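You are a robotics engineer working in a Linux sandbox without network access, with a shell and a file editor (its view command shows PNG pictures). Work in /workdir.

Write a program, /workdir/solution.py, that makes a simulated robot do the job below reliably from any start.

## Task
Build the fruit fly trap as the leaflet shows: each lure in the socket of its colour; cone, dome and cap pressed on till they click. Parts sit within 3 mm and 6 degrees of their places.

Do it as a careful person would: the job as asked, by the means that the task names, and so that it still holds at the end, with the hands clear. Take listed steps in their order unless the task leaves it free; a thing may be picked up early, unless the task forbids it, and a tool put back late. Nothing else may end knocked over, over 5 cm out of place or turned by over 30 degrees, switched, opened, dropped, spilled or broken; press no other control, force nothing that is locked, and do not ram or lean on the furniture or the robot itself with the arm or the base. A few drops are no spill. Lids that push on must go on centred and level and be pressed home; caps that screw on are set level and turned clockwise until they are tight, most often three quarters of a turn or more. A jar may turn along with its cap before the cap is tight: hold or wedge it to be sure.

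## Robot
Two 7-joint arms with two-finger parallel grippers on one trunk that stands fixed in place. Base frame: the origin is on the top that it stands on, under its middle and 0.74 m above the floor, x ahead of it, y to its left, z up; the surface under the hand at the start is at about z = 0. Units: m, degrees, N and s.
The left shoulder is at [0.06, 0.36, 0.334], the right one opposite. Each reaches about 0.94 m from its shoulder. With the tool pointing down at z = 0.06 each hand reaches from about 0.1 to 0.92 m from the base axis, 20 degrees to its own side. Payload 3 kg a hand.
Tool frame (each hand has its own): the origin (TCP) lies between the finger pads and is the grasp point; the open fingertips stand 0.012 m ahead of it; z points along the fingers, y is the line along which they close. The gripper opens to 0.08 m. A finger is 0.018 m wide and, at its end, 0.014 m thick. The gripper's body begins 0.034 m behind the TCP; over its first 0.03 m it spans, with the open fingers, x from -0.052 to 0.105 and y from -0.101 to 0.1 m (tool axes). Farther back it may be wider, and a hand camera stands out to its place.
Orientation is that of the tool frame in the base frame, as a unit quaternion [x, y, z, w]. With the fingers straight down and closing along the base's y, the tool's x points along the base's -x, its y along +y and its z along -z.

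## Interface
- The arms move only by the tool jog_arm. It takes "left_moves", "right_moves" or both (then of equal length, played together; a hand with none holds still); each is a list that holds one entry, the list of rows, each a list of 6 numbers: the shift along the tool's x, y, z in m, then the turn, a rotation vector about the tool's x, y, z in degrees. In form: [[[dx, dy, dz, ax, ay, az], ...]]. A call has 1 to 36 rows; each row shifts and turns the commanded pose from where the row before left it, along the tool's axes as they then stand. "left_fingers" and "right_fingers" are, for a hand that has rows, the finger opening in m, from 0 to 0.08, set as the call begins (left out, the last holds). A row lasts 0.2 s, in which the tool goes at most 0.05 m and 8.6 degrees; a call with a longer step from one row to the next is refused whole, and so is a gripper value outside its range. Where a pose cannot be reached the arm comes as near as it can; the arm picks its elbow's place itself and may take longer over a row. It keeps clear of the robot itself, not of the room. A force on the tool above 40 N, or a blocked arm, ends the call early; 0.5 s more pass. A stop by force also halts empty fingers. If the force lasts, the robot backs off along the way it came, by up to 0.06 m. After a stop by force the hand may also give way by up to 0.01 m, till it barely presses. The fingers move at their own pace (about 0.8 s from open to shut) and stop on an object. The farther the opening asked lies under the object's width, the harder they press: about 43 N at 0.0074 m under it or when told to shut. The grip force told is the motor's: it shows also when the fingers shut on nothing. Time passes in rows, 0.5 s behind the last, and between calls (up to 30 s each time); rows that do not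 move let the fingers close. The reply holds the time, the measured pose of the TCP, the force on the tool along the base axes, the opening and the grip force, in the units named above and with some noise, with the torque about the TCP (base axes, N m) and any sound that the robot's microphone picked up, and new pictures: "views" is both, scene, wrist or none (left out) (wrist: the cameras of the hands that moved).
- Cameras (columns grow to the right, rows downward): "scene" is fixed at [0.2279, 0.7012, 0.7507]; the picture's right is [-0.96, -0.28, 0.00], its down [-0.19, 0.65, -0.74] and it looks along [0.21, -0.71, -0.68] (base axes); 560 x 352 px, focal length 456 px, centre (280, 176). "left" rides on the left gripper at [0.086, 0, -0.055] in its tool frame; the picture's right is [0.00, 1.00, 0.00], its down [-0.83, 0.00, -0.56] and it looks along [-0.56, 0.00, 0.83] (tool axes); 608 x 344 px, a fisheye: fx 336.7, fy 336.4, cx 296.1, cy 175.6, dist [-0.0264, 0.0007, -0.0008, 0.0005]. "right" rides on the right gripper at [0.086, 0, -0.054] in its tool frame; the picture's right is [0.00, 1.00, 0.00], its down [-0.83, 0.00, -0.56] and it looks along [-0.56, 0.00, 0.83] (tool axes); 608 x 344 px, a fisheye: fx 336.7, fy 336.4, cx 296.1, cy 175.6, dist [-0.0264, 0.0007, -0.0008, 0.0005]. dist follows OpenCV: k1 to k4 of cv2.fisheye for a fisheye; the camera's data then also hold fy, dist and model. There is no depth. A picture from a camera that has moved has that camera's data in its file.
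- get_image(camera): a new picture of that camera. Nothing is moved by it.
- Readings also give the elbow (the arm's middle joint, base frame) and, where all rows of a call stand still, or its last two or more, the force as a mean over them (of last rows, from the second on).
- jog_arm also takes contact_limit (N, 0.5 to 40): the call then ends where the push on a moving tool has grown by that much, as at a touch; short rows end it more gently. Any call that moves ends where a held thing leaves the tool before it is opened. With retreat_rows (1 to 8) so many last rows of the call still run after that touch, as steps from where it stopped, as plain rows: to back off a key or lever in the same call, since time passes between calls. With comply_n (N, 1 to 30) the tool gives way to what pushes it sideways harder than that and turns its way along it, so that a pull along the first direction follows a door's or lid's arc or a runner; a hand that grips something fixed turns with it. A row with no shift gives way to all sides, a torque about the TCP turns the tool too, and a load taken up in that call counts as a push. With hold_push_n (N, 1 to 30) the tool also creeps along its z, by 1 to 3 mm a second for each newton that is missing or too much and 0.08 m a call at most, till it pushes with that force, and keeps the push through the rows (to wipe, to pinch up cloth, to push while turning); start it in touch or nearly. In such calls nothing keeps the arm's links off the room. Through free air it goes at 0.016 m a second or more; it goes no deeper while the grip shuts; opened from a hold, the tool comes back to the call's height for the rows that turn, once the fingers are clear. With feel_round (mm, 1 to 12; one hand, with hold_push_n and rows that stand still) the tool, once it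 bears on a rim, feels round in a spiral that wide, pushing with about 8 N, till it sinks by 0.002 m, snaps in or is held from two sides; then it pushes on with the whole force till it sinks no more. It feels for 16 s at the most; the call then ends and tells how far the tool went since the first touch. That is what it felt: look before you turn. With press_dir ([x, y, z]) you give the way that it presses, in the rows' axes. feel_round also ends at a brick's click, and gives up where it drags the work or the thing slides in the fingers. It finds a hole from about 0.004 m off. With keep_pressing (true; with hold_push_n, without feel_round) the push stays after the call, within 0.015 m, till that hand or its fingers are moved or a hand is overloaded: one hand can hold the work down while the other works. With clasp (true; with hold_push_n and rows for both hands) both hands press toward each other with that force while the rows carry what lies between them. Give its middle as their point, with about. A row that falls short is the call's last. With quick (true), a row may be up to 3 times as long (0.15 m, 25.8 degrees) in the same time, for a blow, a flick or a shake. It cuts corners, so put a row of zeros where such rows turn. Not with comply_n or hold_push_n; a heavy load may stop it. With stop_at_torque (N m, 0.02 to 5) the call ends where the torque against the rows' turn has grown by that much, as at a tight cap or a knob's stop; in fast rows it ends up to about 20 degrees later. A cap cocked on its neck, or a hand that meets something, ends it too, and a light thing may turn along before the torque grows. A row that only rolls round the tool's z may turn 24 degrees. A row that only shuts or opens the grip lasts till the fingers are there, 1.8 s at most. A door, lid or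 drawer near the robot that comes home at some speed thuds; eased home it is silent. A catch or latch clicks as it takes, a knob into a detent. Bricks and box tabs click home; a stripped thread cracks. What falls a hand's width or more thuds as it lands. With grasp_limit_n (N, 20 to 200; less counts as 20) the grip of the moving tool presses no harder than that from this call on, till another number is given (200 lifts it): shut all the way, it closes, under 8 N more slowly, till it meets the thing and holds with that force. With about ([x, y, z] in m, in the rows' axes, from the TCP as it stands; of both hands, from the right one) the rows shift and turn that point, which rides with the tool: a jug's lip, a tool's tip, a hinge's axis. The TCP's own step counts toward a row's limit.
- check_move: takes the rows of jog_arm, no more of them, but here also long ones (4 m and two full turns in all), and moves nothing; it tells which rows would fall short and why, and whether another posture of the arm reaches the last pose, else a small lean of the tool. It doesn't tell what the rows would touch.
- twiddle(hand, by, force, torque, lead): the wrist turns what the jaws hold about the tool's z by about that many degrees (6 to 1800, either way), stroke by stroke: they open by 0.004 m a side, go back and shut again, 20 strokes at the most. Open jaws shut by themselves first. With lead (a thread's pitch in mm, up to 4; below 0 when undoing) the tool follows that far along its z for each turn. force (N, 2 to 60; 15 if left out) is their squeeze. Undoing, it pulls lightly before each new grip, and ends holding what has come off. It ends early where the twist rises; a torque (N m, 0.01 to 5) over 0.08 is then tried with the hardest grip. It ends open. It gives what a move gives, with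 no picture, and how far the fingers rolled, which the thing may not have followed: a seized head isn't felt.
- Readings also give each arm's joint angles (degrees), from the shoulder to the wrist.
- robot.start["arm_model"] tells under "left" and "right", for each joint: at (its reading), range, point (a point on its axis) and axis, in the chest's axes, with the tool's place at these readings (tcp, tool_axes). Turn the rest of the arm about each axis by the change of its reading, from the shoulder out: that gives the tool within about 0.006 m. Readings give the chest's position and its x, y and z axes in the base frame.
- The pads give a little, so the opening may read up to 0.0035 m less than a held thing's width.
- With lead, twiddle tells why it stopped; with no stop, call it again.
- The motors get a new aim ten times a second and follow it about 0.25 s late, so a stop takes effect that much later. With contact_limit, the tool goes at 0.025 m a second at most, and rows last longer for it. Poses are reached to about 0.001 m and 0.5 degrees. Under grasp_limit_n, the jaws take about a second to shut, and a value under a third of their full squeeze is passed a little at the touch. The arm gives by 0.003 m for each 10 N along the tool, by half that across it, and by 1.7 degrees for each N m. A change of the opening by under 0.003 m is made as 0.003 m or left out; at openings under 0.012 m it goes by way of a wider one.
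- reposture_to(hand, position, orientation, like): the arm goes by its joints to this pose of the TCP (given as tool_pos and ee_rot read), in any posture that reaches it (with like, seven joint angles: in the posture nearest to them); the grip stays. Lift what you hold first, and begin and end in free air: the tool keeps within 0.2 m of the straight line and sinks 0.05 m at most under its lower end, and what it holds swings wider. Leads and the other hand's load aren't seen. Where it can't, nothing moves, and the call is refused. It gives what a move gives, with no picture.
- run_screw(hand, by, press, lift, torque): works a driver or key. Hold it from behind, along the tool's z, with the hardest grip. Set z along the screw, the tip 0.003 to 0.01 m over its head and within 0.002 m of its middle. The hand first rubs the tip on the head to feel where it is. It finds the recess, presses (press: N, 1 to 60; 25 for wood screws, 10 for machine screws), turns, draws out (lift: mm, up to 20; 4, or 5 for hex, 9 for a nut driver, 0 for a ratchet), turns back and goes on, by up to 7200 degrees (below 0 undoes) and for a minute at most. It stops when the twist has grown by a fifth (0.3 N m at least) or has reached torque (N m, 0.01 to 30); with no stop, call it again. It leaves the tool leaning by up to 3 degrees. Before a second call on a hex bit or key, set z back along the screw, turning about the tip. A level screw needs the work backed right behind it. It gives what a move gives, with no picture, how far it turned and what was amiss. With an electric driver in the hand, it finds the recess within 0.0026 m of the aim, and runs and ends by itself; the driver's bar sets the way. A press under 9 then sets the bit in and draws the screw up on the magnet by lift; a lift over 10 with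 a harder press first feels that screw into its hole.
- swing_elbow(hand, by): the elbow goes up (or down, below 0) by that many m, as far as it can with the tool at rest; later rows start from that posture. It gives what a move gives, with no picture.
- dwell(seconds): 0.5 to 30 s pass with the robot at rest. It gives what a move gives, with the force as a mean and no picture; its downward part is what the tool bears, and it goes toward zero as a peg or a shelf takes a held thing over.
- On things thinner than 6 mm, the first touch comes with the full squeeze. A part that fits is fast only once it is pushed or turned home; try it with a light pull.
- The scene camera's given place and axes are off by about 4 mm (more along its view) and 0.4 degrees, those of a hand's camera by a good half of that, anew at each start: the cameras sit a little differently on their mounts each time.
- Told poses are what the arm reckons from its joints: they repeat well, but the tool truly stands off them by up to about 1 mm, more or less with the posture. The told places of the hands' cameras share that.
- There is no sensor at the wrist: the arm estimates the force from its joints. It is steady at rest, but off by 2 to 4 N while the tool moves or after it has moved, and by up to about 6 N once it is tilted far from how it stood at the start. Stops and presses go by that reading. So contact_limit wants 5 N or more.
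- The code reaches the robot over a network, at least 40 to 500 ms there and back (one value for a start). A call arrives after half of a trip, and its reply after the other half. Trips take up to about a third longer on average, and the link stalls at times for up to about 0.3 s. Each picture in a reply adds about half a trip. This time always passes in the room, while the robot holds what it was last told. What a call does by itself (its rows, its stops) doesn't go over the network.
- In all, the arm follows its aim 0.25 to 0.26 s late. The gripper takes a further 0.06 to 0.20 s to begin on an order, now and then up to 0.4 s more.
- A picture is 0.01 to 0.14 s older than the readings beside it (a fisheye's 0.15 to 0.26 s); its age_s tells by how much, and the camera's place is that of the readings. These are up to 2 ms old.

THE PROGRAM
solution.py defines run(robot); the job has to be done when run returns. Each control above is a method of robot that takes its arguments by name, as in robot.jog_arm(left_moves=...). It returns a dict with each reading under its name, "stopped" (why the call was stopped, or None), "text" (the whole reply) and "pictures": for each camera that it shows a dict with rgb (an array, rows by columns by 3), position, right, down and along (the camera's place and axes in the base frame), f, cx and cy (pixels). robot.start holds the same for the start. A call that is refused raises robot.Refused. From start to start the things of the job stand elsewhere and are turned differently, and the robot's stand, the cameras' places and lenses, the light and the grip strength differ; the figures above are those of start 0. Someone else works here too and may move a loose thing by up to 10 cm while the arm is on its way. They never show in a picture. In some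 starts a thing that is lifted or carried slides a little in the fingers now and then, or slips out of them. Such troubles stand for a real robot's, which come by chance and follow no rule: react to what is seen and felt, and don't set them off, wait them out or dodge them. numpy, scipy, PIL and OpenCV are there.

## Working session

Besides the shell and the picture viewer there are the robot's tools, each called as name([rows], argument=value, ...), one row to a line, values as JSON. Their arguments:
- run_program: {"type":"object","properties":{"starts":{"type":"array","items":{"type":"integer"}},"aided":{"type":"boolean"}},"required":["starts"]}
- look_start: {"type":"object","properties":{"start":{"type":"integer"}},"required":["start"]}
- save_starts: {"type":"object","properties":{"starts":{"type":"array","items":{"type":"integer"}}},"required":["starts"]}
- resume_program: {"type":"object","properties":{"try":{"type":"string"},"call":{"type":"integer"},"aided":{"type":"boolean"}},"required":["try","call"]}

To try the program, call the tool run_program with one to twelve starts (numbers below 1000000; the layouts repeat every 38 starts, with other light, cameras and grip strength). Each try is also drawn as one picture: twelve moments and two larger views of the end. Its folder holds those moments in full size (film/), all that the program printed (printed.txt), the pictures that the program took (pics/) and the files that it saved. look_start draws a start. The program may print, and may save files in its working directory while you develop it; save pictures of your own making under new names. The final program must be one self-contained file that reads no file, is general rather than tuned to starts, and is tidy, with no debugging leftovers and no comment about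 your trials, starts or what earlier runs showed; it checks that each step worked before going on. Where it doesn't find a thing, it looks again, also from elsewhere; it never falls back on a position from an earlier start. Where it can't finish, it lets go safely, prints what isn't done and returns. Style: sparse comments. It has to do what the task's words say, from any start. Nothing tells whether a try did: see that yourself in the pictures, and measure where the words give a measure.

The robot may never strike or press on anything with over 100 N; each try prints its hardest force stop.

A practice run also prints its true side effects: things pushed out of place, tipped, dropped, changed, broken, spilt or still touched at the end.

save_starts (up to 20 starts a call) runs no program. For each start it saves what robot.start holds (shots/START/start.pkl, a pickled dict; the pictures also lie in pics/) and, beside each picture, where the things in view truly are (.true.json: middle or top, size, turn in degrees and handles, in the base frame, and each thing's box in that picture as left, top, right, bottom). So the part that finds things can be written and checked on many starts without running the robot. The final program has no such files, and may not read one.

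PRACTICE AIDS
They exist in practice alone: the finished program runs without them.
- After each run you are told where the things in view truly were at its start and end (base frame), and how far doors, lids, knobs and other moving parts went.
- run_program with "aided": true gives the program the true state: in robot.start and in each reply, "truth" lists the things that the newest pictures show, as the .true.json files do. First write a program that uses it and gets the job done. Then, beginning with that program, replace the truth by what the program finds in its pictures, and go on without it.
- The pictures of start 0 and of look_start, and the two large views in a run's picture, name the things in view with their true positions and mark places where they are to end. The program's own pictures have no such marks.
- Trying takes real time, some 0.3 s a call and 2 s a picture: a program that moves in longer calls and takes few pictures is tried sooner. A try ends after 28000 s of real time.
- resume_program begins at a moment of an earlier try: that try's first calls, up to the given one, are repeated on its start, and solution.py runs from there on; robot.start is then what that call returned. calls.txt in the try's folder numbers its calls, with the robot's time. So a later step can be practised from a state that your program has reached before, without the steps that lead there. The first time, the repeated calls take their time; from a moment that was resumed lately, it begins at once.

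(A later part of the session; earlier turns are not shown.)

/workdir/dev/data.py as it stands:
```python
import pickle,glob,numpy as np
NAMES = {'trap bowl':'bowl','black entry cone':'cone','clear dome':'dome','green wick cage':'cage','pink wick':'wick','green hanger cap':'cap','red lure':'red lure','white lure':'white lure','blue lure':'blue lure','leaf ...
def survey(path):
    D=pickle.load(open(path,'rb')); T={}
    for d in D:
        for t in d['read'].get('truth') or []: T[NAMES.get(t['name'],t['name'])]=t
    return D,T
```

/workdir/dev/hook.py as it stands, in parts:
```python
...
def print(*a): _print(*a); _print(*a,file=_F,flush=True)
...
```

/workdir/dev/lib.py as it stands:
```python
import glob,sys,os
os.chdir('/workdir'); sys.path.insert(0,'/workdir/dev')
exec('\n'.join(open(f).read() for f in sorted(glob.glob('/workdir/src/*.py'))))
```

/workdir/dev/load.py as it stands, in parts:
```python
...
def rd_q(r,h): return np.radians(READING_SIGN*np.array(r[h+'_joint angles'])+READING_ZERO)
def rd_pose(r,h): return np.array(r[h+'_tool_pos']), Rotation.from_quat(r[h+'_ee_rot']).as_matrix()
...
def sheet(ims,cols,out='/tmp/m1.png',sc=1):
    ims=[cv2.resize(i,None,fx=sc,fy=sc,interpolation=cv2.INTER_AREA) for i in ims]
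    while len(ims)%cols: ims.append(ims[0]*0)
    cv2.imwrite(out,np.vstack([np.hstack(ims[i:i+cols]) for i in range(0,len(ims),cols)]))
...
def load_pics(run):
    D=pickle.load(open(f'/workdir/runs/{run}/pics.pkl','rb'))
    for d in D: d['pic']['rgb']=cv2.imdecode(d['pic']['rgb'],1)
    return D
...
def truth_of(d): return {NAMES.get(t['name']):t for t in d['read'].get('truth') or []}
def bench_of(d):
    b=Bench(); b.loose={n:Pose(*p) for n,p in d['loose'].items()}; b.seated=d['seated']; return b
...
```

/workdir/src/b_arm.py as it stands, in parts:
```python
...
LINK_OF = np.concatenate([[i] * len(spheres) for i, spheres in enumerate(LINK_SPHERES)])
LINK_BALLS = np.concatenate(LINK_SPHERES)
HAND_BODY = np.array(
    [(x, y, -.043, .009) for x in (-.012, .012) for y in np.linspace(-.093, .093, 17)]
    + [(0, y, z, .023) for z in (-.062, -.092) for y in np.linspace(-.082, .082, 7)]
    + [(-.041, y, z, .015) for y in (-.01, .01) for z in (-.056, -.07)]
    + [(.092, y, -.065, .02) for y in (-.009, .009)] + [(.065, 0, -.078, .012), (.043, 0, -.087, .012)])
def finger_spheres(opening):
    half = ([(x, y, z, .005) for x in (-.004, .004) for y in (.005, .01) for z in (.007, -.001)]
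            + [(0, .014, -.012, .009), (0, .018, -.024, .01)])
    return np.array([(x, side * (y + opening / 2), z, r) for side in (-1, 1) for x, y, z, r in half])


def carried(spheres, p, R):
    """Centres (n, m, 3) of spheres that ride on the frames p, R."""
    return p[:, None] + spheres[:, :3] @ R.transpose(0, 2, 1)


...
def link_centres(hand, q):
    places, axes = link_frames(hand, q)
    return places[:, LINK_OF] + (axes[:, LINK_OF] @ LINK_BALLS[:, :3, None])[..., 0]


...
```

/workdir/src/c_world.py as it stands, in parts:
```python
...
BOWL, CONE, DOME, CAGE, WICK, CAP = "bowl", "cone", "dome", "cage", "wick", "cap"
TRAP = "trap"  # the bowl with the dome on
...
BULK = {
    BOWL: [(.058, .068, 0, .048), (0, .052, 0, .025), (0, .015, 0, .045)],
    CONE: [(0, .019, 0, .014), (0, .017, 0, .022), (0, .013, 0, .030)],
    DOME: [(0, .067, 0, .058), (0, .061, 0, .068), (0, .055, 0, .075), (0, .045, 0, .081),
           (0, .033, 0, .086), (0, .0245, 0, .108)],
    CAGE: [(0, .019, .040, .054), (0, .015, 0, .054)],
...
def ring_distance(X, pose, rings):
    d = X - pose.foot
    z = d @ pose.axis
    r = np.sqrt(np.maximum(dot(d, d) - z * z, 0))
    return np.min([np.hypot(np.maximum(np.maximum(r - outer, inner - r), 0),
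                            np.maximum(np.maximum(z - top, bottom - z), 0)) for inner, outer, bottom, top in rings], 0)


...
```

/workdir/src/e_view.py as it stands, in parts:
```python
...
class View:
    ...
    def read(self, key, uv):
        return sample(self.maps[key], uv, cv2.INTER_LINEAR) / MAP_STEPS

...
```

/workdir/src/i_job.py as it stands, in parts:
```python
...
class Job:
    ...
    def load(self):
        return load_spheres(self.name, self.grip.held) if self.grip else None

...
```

run_program(starts=[4,6,10,12,17,18,20,21,23,25], aided=true)

```text
start 4: the program ran to its end; ended at 420 s after 247 calls; force stops 0; side effects: none; picture: runs/021_start4/film.png
truly, at the start (base frame, m): trap bowl middle [0.533, -0.203, 0.024], turned 35.0 degrees; red lure middle [0.176, 0.317, 0.032], turned -18.0 degrees; white lure middle [0.36, 0.196, 0.032], turned 118.0 degrees; blue lure middle [0.501, 0.116, 0.032], turned -142.0 degrees; green wick cage middle [0.219, 0.064, 0.027], turned -164.0 degrees; pink wick middle [0.316, -0.322, 0.03], turned 40.0 degrees; black entry cone middle [0.214, 0.217, 0.015], turned -40.0 degrees; clear dome middle [0.133, -0.161, 0.054], turned 59.0 degrees; green hanger cap middle [0.396, -0.033, 0.028], turned 115.0 degrees; leaflet middle [0.632, 0.179, 0.133], turned -91.0 degrees
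truly, at the end (base frame, m): trap bowl middle [0.535, -0.201, 0.024], turned 34.0 degrees; red lure middle [0.513, -0.168, 0.036], turned 131.0 degrees; white lure middle [0.518, -0.237, 0.036], turned -51.0 degrees; blue lure middle [0.575, -0.199, 0.036], turned -173.0 degrees; green wick cage middle [0.536, -0.202, 0.133], turned 129.0 degrees; black entry cone middle [0.535, -0.201, 0.049], turned -73.0 degrees; clear dome middle [0.535, -0.201, 0.094], turned 72.0 degrees; green hanger cap middle [0.535, -0.201, 0.168], turned 123.0 degrees

start 6: the program ran to its end; ended at 446 s after 252 calls; force stops 0; side effects: none; picture: runs/021_start6/film.png
truly, at the start (base frame, m): trap bowl middle [0.184, 0.143, 0.024], turned 168.0 degrees; red lure middle [0.168, 0.282, 0.032], turned 117.0 degrees; white lure middle [0.409, 0.15, 0.032], turned -82.0 degrees; blue lure middle [0.167, 0.421, 0.032], turned 27.0 degrees; green wick cage middle [0.273, -0.384, 0.027], turned 122.0 degrees; pink wick middle [0.369, 0.047, 0.03], turned -94.0 degrees; black entry cone middle [0.368, 0.429, 0.015], turned 129.0 degrees; clear dome middle [0.254, -0.069, 0.054], turned 84.0 degrees; green hanger cap middle [0.332, 0.164, 0.028], turned -132.0 degrees; leaflet middle [0.628, 0.313, 0.133], turned -91.0 degrees
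truly, at the end (base frame, m): trap bowl middle [0.186, 0.143, 0.024], turned 168.0 degrees; red lure middle [0.178, 0.104, 0.036], turned 161.0 degrees; white lure middle [0.224, 0.155, 0.036], turned -53.0 degrees; blue lure middle [0.157, 0.17, 0.036], turned 54.0 degrees; green wick cage middle [0.186, 0.144, 0.133], turned 47.0 degrees; black entry cone middle [0.186, 0.143, 0.049], turned 88.0 degrees; clear dome middle [0.186, 0.143, 0.094], turned 1.0 degrees; green hanger cap middle [0.186, 0.143, 0.168], turned 144.0 degrees
Trying again: the hand did not get down to the red lure.

start 10: the program ran to its end; ended at 563 s after 291 calls; force stops 1, the hardest at 40 N; side effects: none; picture: runs/021_start10/film.png
truly, at the start (base frame, m): trap bowl middle [0.299, 0.076, 0.024], turned 21.0 degrees; red lure middle [0.174, 0.175, 0.032], turned -31.0 degrees; white lure middle [0.345, 0.372, 0.032], turned 169.0 degrees; blue lure middle [0.419, 0.081, 0.032], turned -22.0 degrees; green wick cage middle [0.267, -0.255, 0.027], turned 120.0 degrees; pink wick middle [0.176, -0.085, 0.03], turned 113.0 degrees; black entry cone middle [0.37, 0.22, 0.015], turned 34.0 degrees; clear dome middle [0.315, -0.119, 0.054], turned -158.0 degrees; green hanger cap middle [0.094, 0.073, 0.028], turned 74.0 degrees; leaflet middle [0.616, 0.145, 0.133], turned -86.0 degrees
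truly, at the end (base frame, m): trap bowl middle [0.298, 0.081, 0.024], turned 21.0 degrees; red lure middle [0.284, 0.118, 0.036], turned -115.0 degrees; white lure middle [0.273, 0.049, 0.036], turned -114.0 degrees; blue lure middle [0.338, 0.074, 0.036], turned -95.0 degrees; green wick cage middle [0.298, 0.081, 0.133], turned 104.0 degrees; pink wick middle [0.298, 0.082, 0.14], turned 85.0 degrees; black entry cone middle [0.298, 0.081, 0.049], turned 31.0 degrees; clear dome middle [0.298, 0.081, 0.094], turned 151.0 degrees; green hanger cap middle [0.298, 0.081, 0.168], turned 42.0 degrees
Trying again: the blue lure left the fingers.
Trying again: the fingers missed the cage.
Trying again: the cage left the fingers.

start 12: the program ran to its end; ended at 444 s after 271 calls; force stops 0; side effects: none; picture: runs/021_start12/film.png
truly, at the start (base frame, m): trap bowl middle [0.263, 0.081, 0.024], turned 33.0 degrees; red lure middle [0.228, 0.424, 0.032], turned 178.0 degrees; blue lure middle [0.203, 0.217, 0.032], turned 128.0 degrees; green wick cage middle [0.271, -0.162, 0.027], turned 72.0 degrees; pink wick middle [0.439, -0.098, 0.03], turned -59.0 degrees; black entry cone middle [0.393, 0.031, 0.015], turned 92.0 degrees; clear dome middle [0.136, -0.159, 0.054], turned 63.0 degrees; green hanger cap middle [0.529, -0.12, 0.028], turned 113.0 degrees; leaflet middle [0.63, 0.24, 0.133], turned -84.0 degrees
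truly, at the end (base frame, m): trap bowl middle [0.263, 0.083, 0.024], turned 33.0 degrees; red lure middle [0.242, 0.117, 0.036], turned 148.0 degrees; white lure middle [0.245, 0.048, 0.036], turned 27.0 degrees; blue lure middle [0.304, 0.085, 0.036], turned 148.0 degrees; green wick cage middle [0.264, 0.083, 0.133], turned 99.0 degrees; pink wick middle [0.264, 0.084, 0.14], turned -46.0 degrees; black entry cone middle [0.263, 0.083, 0.049], turned 44.0 degrees; clear dome middle [0.263, 0.083, 0.094], turned 33.0 degrees; green hanger cap middle [0.263, 0.083, 0.168], turned 104.0 degrees

start 17: the program ran to its end; ended at 512 s after 254 calls; force stops 0; side effects: none; picture: runs/021_start17/film.png
truly, at the start (base frame, m): trap bowl middle [0.364, -0.027, 0.024], turned 51.0 degrees; red lure middle [0.129, -0.016, 0.032], turned 26.0 degrees; white lure middle [0.097, 0.131, 0.032], turned -1.0 degrees; blue lure middle [0.144, 0.099, 0.032], turned -127.0 degrees; green wick cage middle [0.49, -0.387, 0.027], turned -133.0 degrees; pink wick middle [0.164, -0.261, 0.03], turned 11.0 degrees; black entry cone middle [0.409, 0.162, 0.015], turned -106.0 degrees; clear dome middle [0.236, -0.432, 0.054], turned 70.0 degrees; green hanger cap middle [0.213, -0.189, 0.028], turned 144.0 degrees; leaflet middle [0.646, -0.012, 0.133], turned -100.0 degrees
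truly, at the end (base frame, m): trap bowl middle [0.367, -0.029, 0.024], turned 52.0 degrees; red lure middle [0.335, -0.005, 0.036], turned 30.0 degrees; white lure middle [0.361, -0.069, 0.036], turned 77.0 degrees; blue lure middle [0.404, -0.014, 0.036], turned -161.0 degrees; green wick cage middle [0.367, -0.03, 0.133], turned -112.0 degrees; black entry cone middle [0.367, -0.029, 0.049], turned -162.0 degrees; clear dome middle [0.367, -0.029, 0.094], turned 132.0 degrees; green hanger cap middle [0.367, -0.029, 0.168], turned 113.0 degrees

start 18: the program ran to its end; ended at 448 s after 274 calls; force stops 0; side effects: none; picture: runs/021_start18/film.png
truly, at the start (base frame, m): trap bowl middle [0.161, 0.056, 0.024], turned 41.0 degrees; red lure middle [0.316, -0.041, 0.032], turned -43.0 degrees; white lure middle [0.234, 0.183, 0.032], turned 74.0 degrees; blue lure middle [0.127, 0.494, 0.032], turned 33.0 degrees; green wick cage middle [0.244, -0.367, 0.027], turned 83.0 degrees; pink wick middle [0.21, -0.426, 0.03], turned -72.0 degrees; black entry cone middle [0.327, 0.211, 0.015], turned 158.0 degrees; clear dome middle [0.096, -0.158, 0.054], turned 37.0 degrees; green hanger cap middle [0.398, -0.091, 0.028], turned 130.0 degrees; leaflet middle [0.561, 0.267, 0.133], turned -90.0 degrees
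truly, at the end (base frame, m): trap bowl middle [0.161, 0.058, 0.024], turned 40.0 degrees; red lure middle [0.136, 0.089, 0.036], turned -96.0 degrees; white lure middle [0.147, 0.021, 0.036], turned 101.0 degrees; blue lure middle [0.2, 0.065, 0.036], turned -116.0 degrees; green wick cage middle [0.162, 0.058, 0.133], turned 24.0 degrees; black entry cone middle [0.161, 0.058, 0.049], turned -103.0 degrees; clear dome middle [0.161, 0.058, 0.094], turned -32.0 degrees; green hanger cap middle [0.161, 0.058, 0.168], turned -140.0 degrees
Trying again: the red lure left the fingers.
Trying again: the wick does not sit in its place.

start 20: the program ran to its end; ended at 441 s after 225 calls; force stops 1, the hardest at 40 N; side effects: none; picture: runs/021_start20/film.png
truly, at the start (base frame, m): trap bowl middle [0.213, -0.02, 0.024], turned -157.0 degrees; red lure middle [0.2, 0.509, 0.032], turned -81.0 degrees; white lure middle [0.244, 0.324, 0.032], turned 35.0 degrees; blue lure middle [0.383, 0.356, 0.032], turned -70.0 degrees; green wick cage middle [0.128, -0.24, 0.027], turned 57.0 degrees; pink wick middle [0.461, 0.082, 0.03], turned 167.0 degrees; black entry cone middle [0.33, 0.305, 0.015], turned 78.0 degrees; clear dome middle [0.392, -0.09, 0.054], turned -6.0 degrees; green hanger cap middle [0.255, 0.162, 0.028], turned -33.0 degrees; leaflet middle [0.629, 0.308, 0.133], turned -77.0 degrees
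truly, at the end (base frame, m): trap bowl middle [0.214, -0.02, 0.024], turned -157.0 degrees; red lure middle [0.229, -0.057, 0.036], turned 145.0 degrees; white lure middle [0.238, 0.011, 0.036], turned -25.0 degrees; blue lure middle [0.174, -0.015, 0.036], turned -58.0 degrees; green wick cage middle [0.213, -0.02, 0.133], turned -19.0 degrees; black entry cone middle [0.214, -0.02, 0.049], turned 17.0 degrees; clear dome middle [0.214, -0.02, 0.094], turned -14.0 degrees; green hanger cap middle [0.214, -0.02, 0.168], turned -10.0 degrees

start 21: the program ran to its end; ended at 497 s after 281 calls; force stops 0; side effects: none; picture: runs/021_start21/film.png
truly, at the start (base frame, m): trap bowl middle [0.179, 0.171, 0.024], turned -166.0 degrees; red lure middle [0.448, 0.251, 0.032], turned 107.0 degrees; white lure middle [0.352, 0.305, 0.032], turned -39.0 degrees; blue lure middle [0.286, 0.187, 0.032], turned -95.0 degrees; green wick cage middle [0.43, -0.351, 0.027], turned -34.0 degrees; pink wick middle [0.44, -0.191, 0.03], turned 91.0 degrees; black entry cone middle [0.403, 0.002, 0.015], turned -130.0 degrees; clear dome middle [0.246, -0.119, 0.054], turned -117.0 degrees; green hanger cap middle [0.208, -0.266, 0.028], turned -141.0 degrees; leaflet middle [0.637, 0.231, 0.133], turned -81.0 degrees
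truly, at the end (base frame, m): trap bowl middle [0.183, 0.174, 0.024], turned -166.0 degrees; red lure middle [0.192, 0.136, 0.036], turned -16.0 degrees; white lure middle [0.212, 0.202, 0.036], turned 103.0 degrees; blue lure middle [0.145, 0.185, 0.036], turned -125.0 degrees; green wick cage middle [0.183, 0.175, 0.133], turned -120.0 degrees; black entry cone middle [0.183, 0.174, 0.049], turned -80.0 degrees; clear dome middle [0.183, 0.174, 0.094], turned -161.0 degrees; green hanger cap middle [0.183, 0.174, 0.168], turned 84.0 degrees
Trying again: the red lure left the fingers.
Trying again: the wick left the fingers.

start 23: the program ran to its end; ended at 449 s after 230 calls; force stops 0; side effects: none; picture: runs/021_start23/film.png
truly, at the start (base frame, m): trap bowl middle [0.429, 0.453, 0.024], turned -130.0 degrees; red lure middle [0.458, 0.205, 0.032], turned 105.0 degrees; white lure middle [0.135, 0.603, 0.032], turned -131.0 degrees; blue lure middle [0.154, 0.273, 0.032], turned 156.0 degrees; green wick cage middle [0.367, 0.149, 0.027], turned -108.0 degrees; pink wick middle [0.243, -0.15, 0.03], turned 139.0 degrees; black entry cone middle [0.468, 0.131, 0.015], turned -50.0 degrees; clear dome middle [0.223, 0.044, 0.054], turned 64.0 degrees; green hanger cap middle [0.455, -0.048, 0.028], turned -142.0 degrees; leaflet middle [0.663, 0.398, 0.133], turned -91.0 degrees
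truly, at the end (base frame, m): trap bowl middle [0.428, 0.452, 0.024], turned -130.0 degrees; red lure middle [0.459, 0.426, 0.036], turned 89.0 degrees; white lure middle [0.436, 0.491, 0.036], turned -147.0 degrees; blue lure middle [0.391, 0.438, 0.036], turned 51.0 degrees; green wick cage middle [0.429, 0.452, 0.133], turned -84.0 degrees; black entry cone middle [0.428, 0.452, 0.049], turned 59.0 degrees; clear dome middle [0.428, 0.452, 0.094], turned 101.0 degrees; green hanger cap middle [0.428, 0.452, 0.168], turned -93.0 degrees

start 25: the program ran to its end; ended at 605 s after 323 calls; force stops 0; side effects: none; picture: runs/021_start25/film.png
truly, at the start (base frame, m): trap bowl middle [0.472, 0.127, 0.024], turned 79.0 degrees; red lure middle [0.355, 0.308, 0.032], turned 170.0 degrees; white lure middle [0.3, 0.477, 0.032], turned 163.0 degrees; blue lure middle [0.273, 0.101, 0.032], turned -93.0 degrees; green wick cage middle [0.387, -0.211, 0.027], turned -61.0 degrees; pink wick middle [0.331, -0.184, 0.03], turned 27.0 degrees; black entry cone middle [0.403, -0.025, 0.015], turned -22.0 degrees; clear dome middle [0.136, -0.151, 0.054], turned 75.0 degrees; green hanger cap middle [0.154, 0.178, 0.028], turned -82.0 degrees; leaflet middle [0.67, 0.115, 0.133], turned -90.0 degrees
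truly, at the end (base frame, m): trap bowl middle [0.473, 0.129, 0.024], turned 79.0 degrees; red lure middle [0.434, 0.136, 0.036], turned 85.0 degrees; white lure middle [0.487, 0.091, 0.036], turned 88.0 degrees; blue lure middle [0.499, 0.159, 0.036], turned -101.0 degrees; green wick cage middle [0.473, 0.129, 0.133], turned -32.0 degrees; pink wick middle [0.474, 0.129, 0.14], turned 120.0 degrees; black entry cone middle [0.473, 0.129, 0.049], turned 20.0 degrees; clear dome middle [0.473, 0.129, 0.094], turned -134.0 degrees; green hanger cap middle [0.473, 0.129, 0.168], turned -24.0 degrees
Trying again: the cone left the fingers.
Trying again: the cap left the fingers.
Trying again: the cap left the fingers.
Trying again: the cap left the fingers.
```

```bash
cd /workdir; cat > dev/sum.py <<'EOF'
import sys,glob,re
for f in sorted(glob.glob('/workdir/runs/%s_*/log.txt'%sys.argv[1])):
    print('#####',f.split('/')[-2])
    for l in open(f):
        l=l.rstrip()
        if any(k in l for k in ('Trying','Not fitted','search','seek','propped','set_down','NOT SIT','CANNOT','hop f','split','.. [','SLIDE','TRUTH','probe False','press False','end cpu','done wick','CHAOS')) or ('=== pick' in l and 'lean 0' not in l) or ('confirm' in l and 'False' in l) or ('survey' in l and 'missing []' not in l): print(l[:190])
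EOF
python dev/sum.py 021
```

```text
##### 021_start10
[109 219]    .. ['stopped in row 4 (right hand): the held thing left the tool; the commanded pose is now the measured one']
Trying again: the blue lure left the fingers.
[109 219] search blue lure
[114 229]    seek blue lure 2 0.88 [0.417 0.082 0.   ] [0. 0. 1.] err [-0.9, -0.4, 0.0] tilt 0/0.0
[169 322]    TRUTH moved cage [0.267, -0.255, 0.027] [0.32, -0.213, 0.027] 0
[170 324]    TRUTH moved cage [0.32, -0.213, 0.027] [0.343, -0.194, 0.027] 0
Trying again: the fingers missed the cage.
[177 340]    seek cage 1 0.24 [ 0.338 -0.19   0.   ] [0. 0. 1.] err [-5.2, 3.5, 0.0] tilt 0/0.0
[177 340]   confirm cage False 0.15 [ 0.2672 -0.253   0.    ] err [-75.8, -59.0, 0.0] tilt 0/0.0
[177 340] search cage
[182 349]    seek cage 2 0.85 [ 0.343 -0.194  0.   ] [0. 0. 1.] err [0.3, -0.1, 0.0] tilt 0/0.0
[190 364]    .. ['stopped in row 4 (left hand): the held thing left the tool; the commanded pose is now the measured one']
Trying again: the cage left the fingers.
[190 364] search cage
[195 372]    seek cage 2 0.84 [ 0.32  -0.035  0.015] [-0.75  0.66  0.1 ] err [-0.4, 0.8, 0.6] tilt 83/84.0
[195 372] === pick cage left pitch -108 cost 3.2 lean 84 at [ 0.3   -0.017  0.018]
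[203 386]    TRUTH moved bowl [0.301, 0.075, 0.024] [0.301, 0.08, 0.024] 0
[203 386]    TRUTH moved red lure [0.286, 0.112, 0.036] [0.287, 0.117, 0.036] 0
[203 386]    TRUTH moved white lure [0.276, 0.043, 0.036] [0.276, 0.048, 0.036] 1
[203 386]    TRUTH moved blue lure [0.34, 0.069, 0.036] [0.341, 0.074, 0.036] 0
[203 386]    TRUTH moved cone [0.301, 0.075, 0.049] [0.301, 0.08, 0.049] 0
[203 386]    TRUTH moved dome [0.301, 0.075, 0.094] [0.301, 0.08, 0.094] 0
[203 388] set_down [ 0.519 -0.221  0.015] [-0.7 -0.7  0.1]
[210 402] === pick cage right pitch -36 cost 4.1 lean 84 at [ 0.498 -0.24   0.018]
[235 455]    seek trap 1 0.24 [0.264 0.091 0.   ] [0. 0. 1.] err [-35.5, 10.4, 0.0] tilt 0/0.0
[259 500]   done wick [([0.299, 0.082, 0.14], 0, [0.11, 0.17]), ([0.299, 0.081, 0.024], 0, [0.0, 0.048])]
[289 557]    seek trap 1 0.18 [0.31  0.098 0.   ] [0. 0. 1.] err [11.6, 16.9, 0.0] tilt 0/0.0
[291 563] end cpu 37
##### 021_start12
[99 182]      probe False 31.4[0.4,0.5] F-0 26.9[0.3,-0.2] F0 24.0[0.4,-0.4] F1 17.3[0.4,-0.1] F-0! 31.5[0.2,-0.2] F-2
[109 195]      probe False 31.3[0.6,-0.0] F2 27.0[-0.4,-0.1] F2 23.9[-0.1,0.3] F-0 17.3[0.2,0.3] F0! 31.3[-0.3,0.4] F-2
[114 202]      probe False 30.8[2.0,-0.2] F-0 26.7[2.2,-0.4] F-0 23.6[0.6,0.5] F1 17.3[0.5,0.3] F1! 30.9[0.4,0.3] F-3
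[119 208]      probe False 30.7[1.2,0.7] F-2 27.2[0.8,1.8] F0 24.1[1.0,2.0] F1 17.1[0.8,1.4] F2! 31.6[1.0,1.5] F-1
[168 289]    SLIDE dome probe after 12.7 s [2.8, -1.3, 0.4] w 0.0481
[196 328]      probe False 52.8[0.2,-0.7] F2 48.4[0.0,0.0] F2 44.6[0.2,-0.2] F3 40.1[0.0,-0.8] F2! 52.0[-0.4,0.2] F1
[206 340]      probe False 51.3[-0.0,-0.2] F2 48.3[0.7,0.2] F2 45.2[-0.3,0.1] F2 40.0[0.1,-0.2] F2! 52.3[-0.0,-0.1] F-0
[211 346]      probe False 51.9[1.5,0.7] F0 47.9[1.7,-0.6] F2 45.4[1.8,0.3] F2 40.7[1.8,0.0] F2! 51.6[1.5,0.4] F-0
[243 401]   done wick [([0.263, 0.084, 0.14], 0, [0.11, 0.17]), ([0.263, 0.083, 0.024], 0, [0.0, 0.048])]
[271 444] end cpu 28
##### 021_start17
[43 106]    SLIDE cone aim after 3.9 s [-0.1, -0.4, 4.0] w 0.0362
[78 171]      probe False 31.5[-0.5,0.5] F1 26.8[-0.3,0.5] F2 24.2[0.8,-0.3] F-0 19.8[0.2,-0.8] F1! 30.7[0.2,0.3] F-1
[88 189]      probe False 31.6[0.3,-0.4] F1 27.1[0.3,0.0] F0 24.2[0.3,-0.1] F1 16.8[-0.4,-0.5] F1! 31.1[-0.3,-0.5] F-1
[93 197]      probe False 30.9[1.5,-0.1] F-1 27.7[1.8,-0.1] F-0 23.7[1.3,0.3] F1 17.0[1.1,-0.4] F1! 31.3[1.4,-0.2] F-0
[143 298]      probe False 30.5[-0.8,-0.3] F1 26.9[-0.5,-0.3] F1 24.0[0.5,0.1] F0 18.0[0.6,0.5] F1! 30.5[0.4,0.2] F-0
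[226 459]   done wick [([0.367, -0.029, 0.14], 0, [0.11, 0.17]), ([0.366, -0.029, 0.024], 0, [0.0, 0.048])]
[254 512] end cpu 27
##### 021_start18
[34 74]    TRUTH moved cone [0.327, 0.211, 0.015] [0.379, 0.234, 0.015] 0
[35 75]    TRUTH moved cone [0.379, 0.234, 0.015] [0.399, 0.243, 0.015] 0
[35 77]    seek cone 1 0.81 [0.399 0.244 0.   ] [0. 0. 1.] err [0.5, 0.5, 0.0] tilt 0/0.0
[70 130]    .. ['stopped in row 4 (right hand): the held thing left the tool; the commanded pose is now the measured one']
Trying again: the red lure left the fingers.
[70 130] search red lure
[75 137]    seek red lure 2 0.88 [ 0.317 -0.04   0.   ] [0. 0. 1.] err [1.2, 0.7, 0.0] tilt 0/0.0
[128 220] set_down [0.36 0.22 0.  ] [0. 0. 1.]
[220 369]    split hop 1
[221 371]    split hop 1
[222 372]    split hop 1
[235 391]   NOT SITTING wick 0.85
Trying again: the wick does not sit in its place.
[235 391] search wick
[239 398]    seek wick 2 0.10 [0.101 0.235 0.01 ] [-0.89 -0.45  0.  ] err [-87.1, 163.7, -129.9] tilt 0/90.0
[241 402]    seek wick 3 0.13 [-0.051  0.021  0.01 ] [0.41 0.91 0.  ] err [-199.8, -10.1, -129.9] tilt 0/90.0
[273 448] end cpu 39
##### 021_start20
[198 392]   done wick [([0.212, -0.021, 0.14], 0, [0.11, 0.17]), ([0.213, -0.021, 0.024], 0, [0.0, 0.048])]
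[225 441] end cpu 27
##### 021_start21
[67 132]    .. ['stopped in row 4 (right hand): the held thing left the tool; the commanded pose is now the measured one']
Trying again: the red lure left the fingers.
[67 132] search red lure
[73 147]    seek red lure 2 0.88 [0.45  0.252 0.   ] [0. 0. 1.] err [-0.6, 1.3, 0.0] tilt 0/0.0
[182 326]      probe False 52.3[-0.2,0.9] F3 47.7[0.6,-0.6] F2 44.8[-0.1,0.2] F3 39.0[0.0,0.6] F2! 52.5[-0.1,0.6] F-2
[205 363]    SLIDE wick aim after 2.0 s [43.8, -30.8, 155.7] w 0.0
[205 363]    .. ['heard: thud', 'stopped (right hand): the held thing left the tool; the commanded pose is now the measured one']
[205 363]    hop failed 2
Trying again: the wick left the fingers.
[205 363] search wick
[210 372]    seek wick 2 0.91 [0.425 0.071 0.01 ] [-0.77 -0.64  0.  ] err [0.3, 0.2, 0.1] tilt 90/90.0
[210 372] === pick wick right pitch 72 cost 0.3 lean 90 at [0.402 0.052 0.01 ]
[218 390] set_down [0.4 0.1 0. ] [0. 0. 1.]
[248 444]   done wick [([0.183, 0.175, 0.14], 0, [0.11, 0.17]), ([0.182, 0.174, 0.024], 0, [0.0, 0.048])]
[281 497] end cpu 33
##### 021_start23
[90 192]    split hop 1
[91 194]    split hop 1
[92 196]    split hop 1
[105 219]    split hop 1
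[106 223]    split hop 1
[107 225]    split hop 1
[202 399]   done wick [([0.429, 0.453, 0.14], 0, [0.11, 0.17]), ([0.427, 0.452, 0.024], 0, [0.0, 0.048])]
[228 449] end cpu 27
##### 021_start25
[40 90]    .. ['stopped in row 4 (right hand): the held thing left the tool; the commanded pose is now the measured one']
Trying again: the cone left the fingers.
[40 90] search cone
[45 98]    seek cone 2 0.84 [ 0.397 -0.024  0.   ] [0. 0. 1.] err [0.4, 0.8, 0.0] tilt 0/0.0
[211 393]   done wick [([0.473, 0.128, 0.14], 0, [0.11, 0.17]), ([0.473, 0.127, 0.024], 0, [0.0, 0.048])]
[222 414]    SLIDE cap aim after 2.1 s [241.0, -33.2, 282.4] w 0.0042
[222 414]    .. ['stopped (right hand): the held thing left the tool; the commanded pose is now the measured one']
[222 414]    hop failed 2
Trying again: the cap left the fingers.
[222 414] search cap
[226 421]    seek cap 2 0.49 [0.112 0.214 0.046] [ 0.61 -0.21 -0.77] err [11.1, 2.8, 0.8] tilt 131/140.0
[228 425]    seek cap 3 0.74 [0.135 0.198 0.046] [-0.43  0.48 -0.77] err [4.8, 7.1, 0.8] tilt 131/140.0
[228 425] === pick cap right pitch -156 cost 0.5 lean 140 at [0.127 0.207 0.032]
[230 434]    seek cap 1 0.45 [0.103 0.221 0.024] [ 0.9  -0.44  0.  ] err [10.1, 3.1, 1.4] tilt 131/90.0
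[230 434]   confirm cap False 0.30 [0.135  0.1984 0.0456] err [4.8, 7.1, 0.8] tilt 131/140.0
[230 434] search cap
[236 444]    seek cap 2 0.60 [0.138 0.203 0.024] [-0.84  0.54  0.  ] err [-4.2, 12.9, 1.4] tilt 131/90.0
[241 455]    seek cap 3 0.62 [0.115 0.196 0.024] [0.35 0.94 0.  ] err [7.2, 17.3, 1.4] tilt 131/90.0
[241 455] === pick cap right pitch -96 cost 0.6 lean 90 at [0.122 0.213 0.024]
[246 469]    seek cap 1 0.64 [0.132 0.221 0.046] [-0.41 -0.49 -0.77] err [1.9, 1.7, 0.8] tilt 131/140.0
[246 469] === pick cap right pitch 132 cost 0.6 lean 140 at [0.124 0.212 0.032]
[248 477]    seek cap 1 0.39 [0.111 0.228 0.024] [ 0.81 -0.58  0.  ] err [16.1, 6.4, 1.4] tilt 131/90.0
[254 486] set_down [0.258 0.075 0.024] [-0.97  0.26  0.  ]
[262 499] === pick cap right pitch 72 cost 2.1 lean 90 at [0.237 0.07  0.024]
[271 521] set_down [0.243 0.077 0.005] [-0.15  0.15  0.98]
[272 524]    SLIDE cap set_down after 2.8 s [166.4, 31.9, 102.4] w 0.0
[272 524]    .. ['heard: thud', 'stopped (right hand): the held thing left the tool; the commanded pose is now the measured one']
[272 524]    hop failed 2
Trying again: the cap left the fingers.
[272 524] search cap
[277 533]    seek cap 2 0.81 [0.232 0.141 0.   ] [0. 0. 1.] err [-0.6, 0.2, 0.5] tilt 0/0.0
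[286 547]    SLIDE cap aim after 1.1 s [0.9, -1.4, 20.9] w 0.0
[286 547]    .. ['stopped (right hand): the held thing left the tool; the commanded pose is now the measured one']
[286 547]    hop failed 2
Trying again: the cap left the fingers.
[286 547] search cap
[291 556]    seek cap 2 0.90 [0.233 0.139 0.   ] [0. 0. 1.] err [0.3, 0.0, 0.5] tilt 0/0.0
[323 605] end cpu 51
##### 021_start4
[103 193]      probe False 31.6[-0.4,0.4] F-1 26.8[-0.3,-0.8] F-0 23.4[0.6,0.8] F1 16.9[0.5,0.5] F-1! 31.4[0.1,0.5] F-0
[217 374]   done wick [([0.535, -0.202, 0.14], 0, [0.11, 0.17]), ([0.535, -0.201, 0.024], 0, [0.0, 0.048])]
[247 420] end cpu 29
##### 021_start6
[61 126]    CANNOT REACH
Trying again: the hand did not get down to the red lure.
[65 134]    CANNOT REACH
[85 164]    seek bowl 1 0.52 [0.184 0.142 0.   ] [0. 0. 1.] err [1.1, -0.2, 0.0] tilt 0/0.0 yaw -3.1
[117 221] set_down [0.42 0.36 0.  ] [0. 0. 1.]
[223 401]   done wick [([0.185, 0.143, 0.14], 0, [0.11, 0.17]), ([0.186, 0.142, 0.024], 0, [0.0, 0.048])]
[252 446] end cpu 35
```

```bash
cd /workdir; sed -n '/^\[195 /,/^\[210 /p' runs/021_start10/log.txt | cut -c1-200; sed -n 196,206p runs/021_start10/calls.txt; cat runs/021_start20/log.txt | cut -c1-260 | grep -v confirm; cat runs/021_start20/printed.txt
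```

```text
[195 372]    seek cage 2 0.84 [ 0.32  -0.035  0.015] [-0.75  0.66  0.1 ] err [-0.4, 0.8, 0.6] tilt 83/84.0
[195 372] === pick cage left pitch -108 cost 3.2 lean 84 at [ 0.3   -0.017  0.018]
[197 378]   confirm cage True 0.78 [ 0.319  -0.0343  0.0147] err [-1.2, 1.3, 0.6] tilt 83/84.0
[203 386]    TRUTH moved bowl [0.301, 0.075, 0.024] [0.301, 0.08, 0.024] 0
[203 386]    TRUTH moved red lure [0.286, 0.112, 0.036] [0.287, 0.117, 0.036] 0
[203 386]    TRUTH moved white lure [0.276, 0.043, 0.036] [0.276, 0.048, 0.036] 1
[203 386]    TRUTH moved blue lure [0.34, 0.069, 0.036] [0.341, 0.074, 0.036] 0
[203 386]    TRUTH moved cone [0.301, 0.075, 0.049] [0.301, 0.08, 0.049] 0
[203 386]    TRUTH moved dome [0.301, 0.075, 0.094] [0.301, 0.08, 0.094] 0
[203 388] set_down [ 0.519 -0.221  0.015] [-0.7 -0.7  0.1]
[205 392]   held w 27.5 err [-0.8, -1.7, 0.4] tilt 84/83.9 | seen 0.60 d [0.2, -0.2, 0.4] 0.3 err [-0.7, -1.9, 0.7] tilt 84/84.2
[210 402]   confirm cage True 0.74 [ 0.5172 -0.2208  0.0147] err [-1.0, -1.7, 0.6] tilt 83/84.0
196 376.5 s reposture_to
197 378.1 s jog_arm
198 378.7 s check_move
199 379.9 s jog_arm
200 382.4 s jog_arm
201 384.6 s jog_arm
202 385.8 s jog_arm
203 387.7 s jog_arm
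204 390.4 s reposture_to
205 391.7 s jog_arm
206 393.3 s jog_arm
[32 70] survey {'left': [0.8, -1.2, 2.6, -2.6, 5.2, 2.2], 'right': [2.0, -1.4, 0.3, 1.1, 0.0, -5.6]} boxes 12 missing [] 
[32 70] === pick cone right pitch 0 cost 1.2 lean 0 at [0.33  0.305 0.015]
[44 104]   held w 36.3 err [-0.2, 0.3, 0.0] tilt 0/0.2 | seen 0.66 d [0.0, 0.2, 0.1] 0.0 err [-0.2, 0.5, 0.1] tilt 0/0.2
[50 114]      probe True 19.7[-0.3,0.1] F0 17.5[-0.3,-0.2] F1 14.3[0.4,-0.1] F0 1.5[0.4,-0.2] F0!
[53 118]      press True 1.2[0.4,0.1] F4 -0.1[0.2,-0.4] F8 0.4[0.2,-0.4] F-1
[56 123]   done cone [([0.213, -0.02, 0.049], 0, [0.034, 0.064]), ([0.213, -0.02, 0.024], 0, [0.0, 0.048])]
[56 123] === pick red lure left pitch 24 cost 2.8 lean 0 at [0.2   0.509 0.032]
[70 154]   held w 16.8 err [-0.2, -0.3, -0.0] tilt 1/0.0 | seen 0.69 d [0.5, 0.1, 0.0] 0.3 err [0.2, -0.3, -0.0] tilt 1/0.3
[76 166]      probe True 31.2[0.0,0.4] F1 27.5[0.2,-0.8] F1 23.5[-0.3,0.3] F0 0.3[-0.7,0.5] F3
[77 167]      press True 0.3[-0.7,0.5] F2
[80 172]   done red lure [([0.228, -0.056, 0.036], 0, [0.004, 0.068]), ([0.213, -0.019, 0.024], 0, [0.0, 0.048])]
[80 172] === pick white lure right pitch -12 cost 1.1 lean 0 at [0.243 0.324 0.032]
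[94 200]   held w 17.1 err [0.4, 1.0, -0.0] tilt 1/0.1 | seen 0.80 d [-0.2, 0.3, 0.0] 0.3 err [0.1, 1.2, 0.0] tilt 1/0.2
[100 212]      probe True 31.3[-0.8,-0.1] F0 26.8[0.1,-0.2] F0 24.3[0.1,0.6] F-0 0.4[-0.6,0.1] F0
[101 214]      press True 0.4[-0.6,0.1] F0
[104 218]   done white lure [([0.236, 0.012, 0.036], 0, [0.004, 0.068]), ([0.212, -0.02, 0.024], 0, [0.0, 0.048])]
[104 218] === pick blue lure right pitch -12 cost 0.2 lean 0 at [0.383 0.356 0.032]
[114 240]   held w 17.1 err [-1.6, -0.4, -0.1] tilt 0/0.2 | seen 0.81 d [0.5, 0.2, -0.0] 0.5 err [-1.3, -0.2, -0.1] tilt 0/0.3
[120 251]      probe True 31.3[-0.9,0.2] F-1 27.2[0.2,0.4] F-1 24.1[0.1,0.2] F-1 0.2[0.2,0.3] F-1
[121 253]      press True 0.3[0.2,0.3] F-1
[124 257]   done blue lure [([0.173, -0.014, 0.036], 0, [0.004, 0.068]), ([0.213, -0.019, 0.024], 0, [0.0, 0.048])]
[124 257] === pick dome left pitch 0 cost 0.2 lean 0 at [ 0.392 -0.09   0.054]
[138 284]   held w 48.0 err [-0.2, 0.6, 0.1] tilt 0/0.3 | seen 0.55 d [-0.0, 0.3, -0.0] 0.1 err [-0.2, 0.8, 0.1] tilt 0/0.2
[144 293]      probe True 18.0[-0.2,0.3] F0 14.2[-0.4,0.4] F0 10.8[0.7,-0.6] F0 1.1[-0.0,-0.7] F4
[150 302]      press True 1.0[0.2,-1.0] F7 0.8[0.2,-1.0] F12 0.8[0.1,-0.8] F14 0.6[0.4,-1.3] F17 -0.2[0.5,-0.9] F20 -0.4[0.0,-0.2] F4
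[153 307]   done dome [([0.212, -0.021, 0.094], 0, [0.04, 0.148]), ([0.212, -0.021, 0.024], 0, [0.0, 0.048])]
[153 307] === pick cage left pitch -24 cost 1.7 lean 0 at [ 0.128 -0.24   0.027]
[165 330]   held w 37.5 err [-1.7, 1.2, 0.2] tilt 1/0.2 | seen 0.62 d [0.3, -0.3, -0.0] 0.4 err [-1.6, 1.0, 0.1] tilt 1/0.2
[171 342]      probe True 51.4[-0.2,0.7] F2 48.5[-0.1,-0.4] F0 45.0[-0.0,0.6] F0 6.7[0.5,-0.1] F-0
[172 343]      press True 6.8[0.5,-0.1] F-0
[175 348]   done cage [([0.212, -0.021, 0.133], 0, [0.106, 0.16]), ([0.213, -0.021, 0.024], 0, [0.0, 0.048])]
[175 348] === pick wick right pitch 0 cost 0.1 lean 0 at [0.461 0.082 0.03 ]
[188 374]   held w 17.1 err [1.4, -0.4, -0.2] tilt 1/0.2 | seen 0.50 d [0.2, 0.3, -0.0] 0.4 err [1.6, -0.3, -0.2] tilt 1/0.2
[194 386]      probe True 59.9[-0.0,0.0] F-0 55.8[-0.1,-0.1] F-0 52.4[-0.0,0.1] F-0 11.1[0.7,-0.5] F-1
[195 387]      press True 11.2[0.6,-0.5] F-1
[198 392]   done wick [([0.212, -0.021, 0.14], 0, [0.11, 0.17]), ([0.213, -0.021, 0.024], 0, [0.0, 0.048])]
[198 392] === pick cap right pitch 0 cost 0.2 lean 0 at [0.255 0.162 0.018]
[209 412]   held w 47.1 err [-0.8, 0.1, -0.4] tilt 0/0.1 | seen 0.64 d [-0.5, 0.1, 0.0] 0.6 err [-1.0, 0.2, -0.4] tilt 0/0.6
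[215 424]      probe True 40.1[-0.1,-0.5] F-0 35.5[0.5,0.0] F0 33.2[-0.3,0.0] F0 0.3[0.2,0.6] F1!
[220 431]      press True 0.1[0.2,0.8] F5 0.1[0.2,0.9] F8 0.4[0.4,1.1] F11 -0.7[0.3,1.1] F14 -0.7[0.3,1.1] F3
[223 435]   done cap [([0.214, -0.02, 0.168], 0, [0.14, 0.196]), ([0.214, -0.02, 0.024], 0, [0.0, 0.048])]
[225 441] end cpu 27
```

```bash
cd /workdir; cat > /tmp/a.py <<'EOF'
exec(open('/workdir/dev/load.py').read())
for run in sys.argv[1:]:
    last=None
    for d in load_pics(run):
        l=[x for x in d['read']['text'].split('\n') if x.startswith('stops so far')]
        if l!=last: print(run,d['n'],d['tag'],d['name'],l,d['read'][d['cam']+'_tool_pos'],d['read'][d['cam']+'_ft_force'])
        last=l
EOF
python /tmp/a.py 021_start20 021_start10
```

```text
021_start20 5 survey None [] [0.2999, 0.1599, 0.3397] [0.8, -0.4, 1.5]
021_start20 185 pick cage ['stops so far: 1, the hardest at 40 N'] [0.4616, 0.0831, 0.0534] [-1.4, -0.5, -0.7]
021_start10 5 survey None [] [0.2995, 0.1597, 0.3397] [1.0, -0.8, -1.9]
021_start10 245 pick cage ['stops so far: 1, the hardest at 40 N'] [0.1765, -0.0852, 0.0541] [-0.7, -0.4, -0.5]
```

```bash
cd /workdir; cat > /tmp/a.py <<'EOF'
exec(open('/workdir/dev/load.py').read())
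D=load_pics('021_start10'); ims=[]
for d in D:
    if 190<=d['n']<=204:
        T=truth_of(d); B=bench_of(d); p,R=rd_pose(d['read'],d['cam'])
        print(d['n'],d['tag'],B.loose[TRAP].foot,T.get(BOWL,{}).get('centre'),p,R.round(2).tolist())
        S=np.vstack([HAND_BODY,finger_spheres(.05)]); X=carried(S,p[None],R[None])[0]; g=ring_distance(X,B.loose[TRAP],BULK[TRAP])-S[:,3]; print('  gap',g.min(),S[g.argmin()])
        X=link_centres(d['cam'],rd_q(d['read'],d['cam']))[0]; g=ring_distance(X,B.loose[TRAP],BULK[TRAP])-LINK_BALLS[:,3]; print('  link',g.min(),LINK_OF[g.argmin()])
        ims.append(d['pic']['rgb'][:,:,::-1])
D=load_pics('021_start25')
ims=ims[-2:]+[d['pic']['rgb'][:,:,::-1] for d in D if 223<=d['n']<=254]
print([d['n'] for d in D if 223<=d['n']<=254])
sheet(ims,3,sc=.85)
EOF
python /tmp/a.py
```

```text
193 search [ 3.01205411e-01  7.42550331e-02 -1.38777878e-17] [0.301, 0.075, 0.024] [ 0.4197 -0.2144  0.2602] [[0.97, -0.26, -0.0], [-0.26, -0.97, 0.0], [-0.0, -0.0, -1.0]]
  gap 0.2519845778997956 [-0.012 -0.093 -0.043  0.009]
  link 0.2559545115733781 0
195 search [ 3.01205411e-01  7.42550331e-02 -1.38777878e-17] [0.301, 0.075, 0.024] [ 0.3988 -0.1373  0.2598] [[0.71, 0.71, 0.0], [0.71, -0.71, -0.0], [0.0, 0.0, -1.0]]
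  gap 0.1857617609313055 [ 0.012 -0.093 -0.043  0.009]
  link 0.2559545115733781 0
197 pick [ 3.01205411e-01  7.42550331e-02 -1.38777878e-17] [0.301, 0.075, 0.024] [ 0.3355 -0.0484  0.0795] [[0.69, -0.66, -0.31], [-0.6, -0.75, 0.27], [-0.41, -0.0, -0.91]]
  gap 0.03385207274455227 [-0.004 -0.035  0.007  0.005]
  link 0.08192449225521647 6
202 pick [ 3.01205411e-01  7.42550331e-02 -1.38777878e-17] [0.301, 0.075, 0.024] [ 0.3136 -0.0293  0.0159] [[0.69, -0.66, -0.3], [-0.6, -0.75, 0.26], [-0.4, 0.0, -0.92]]
  gap 0.004527698809180192 [-0.041 -0.01  -0.056  0.015]
  link 0.031992191197691734 6
[224, 226, 228, 230, 234, 236, 241, 246, 248, 253]
```

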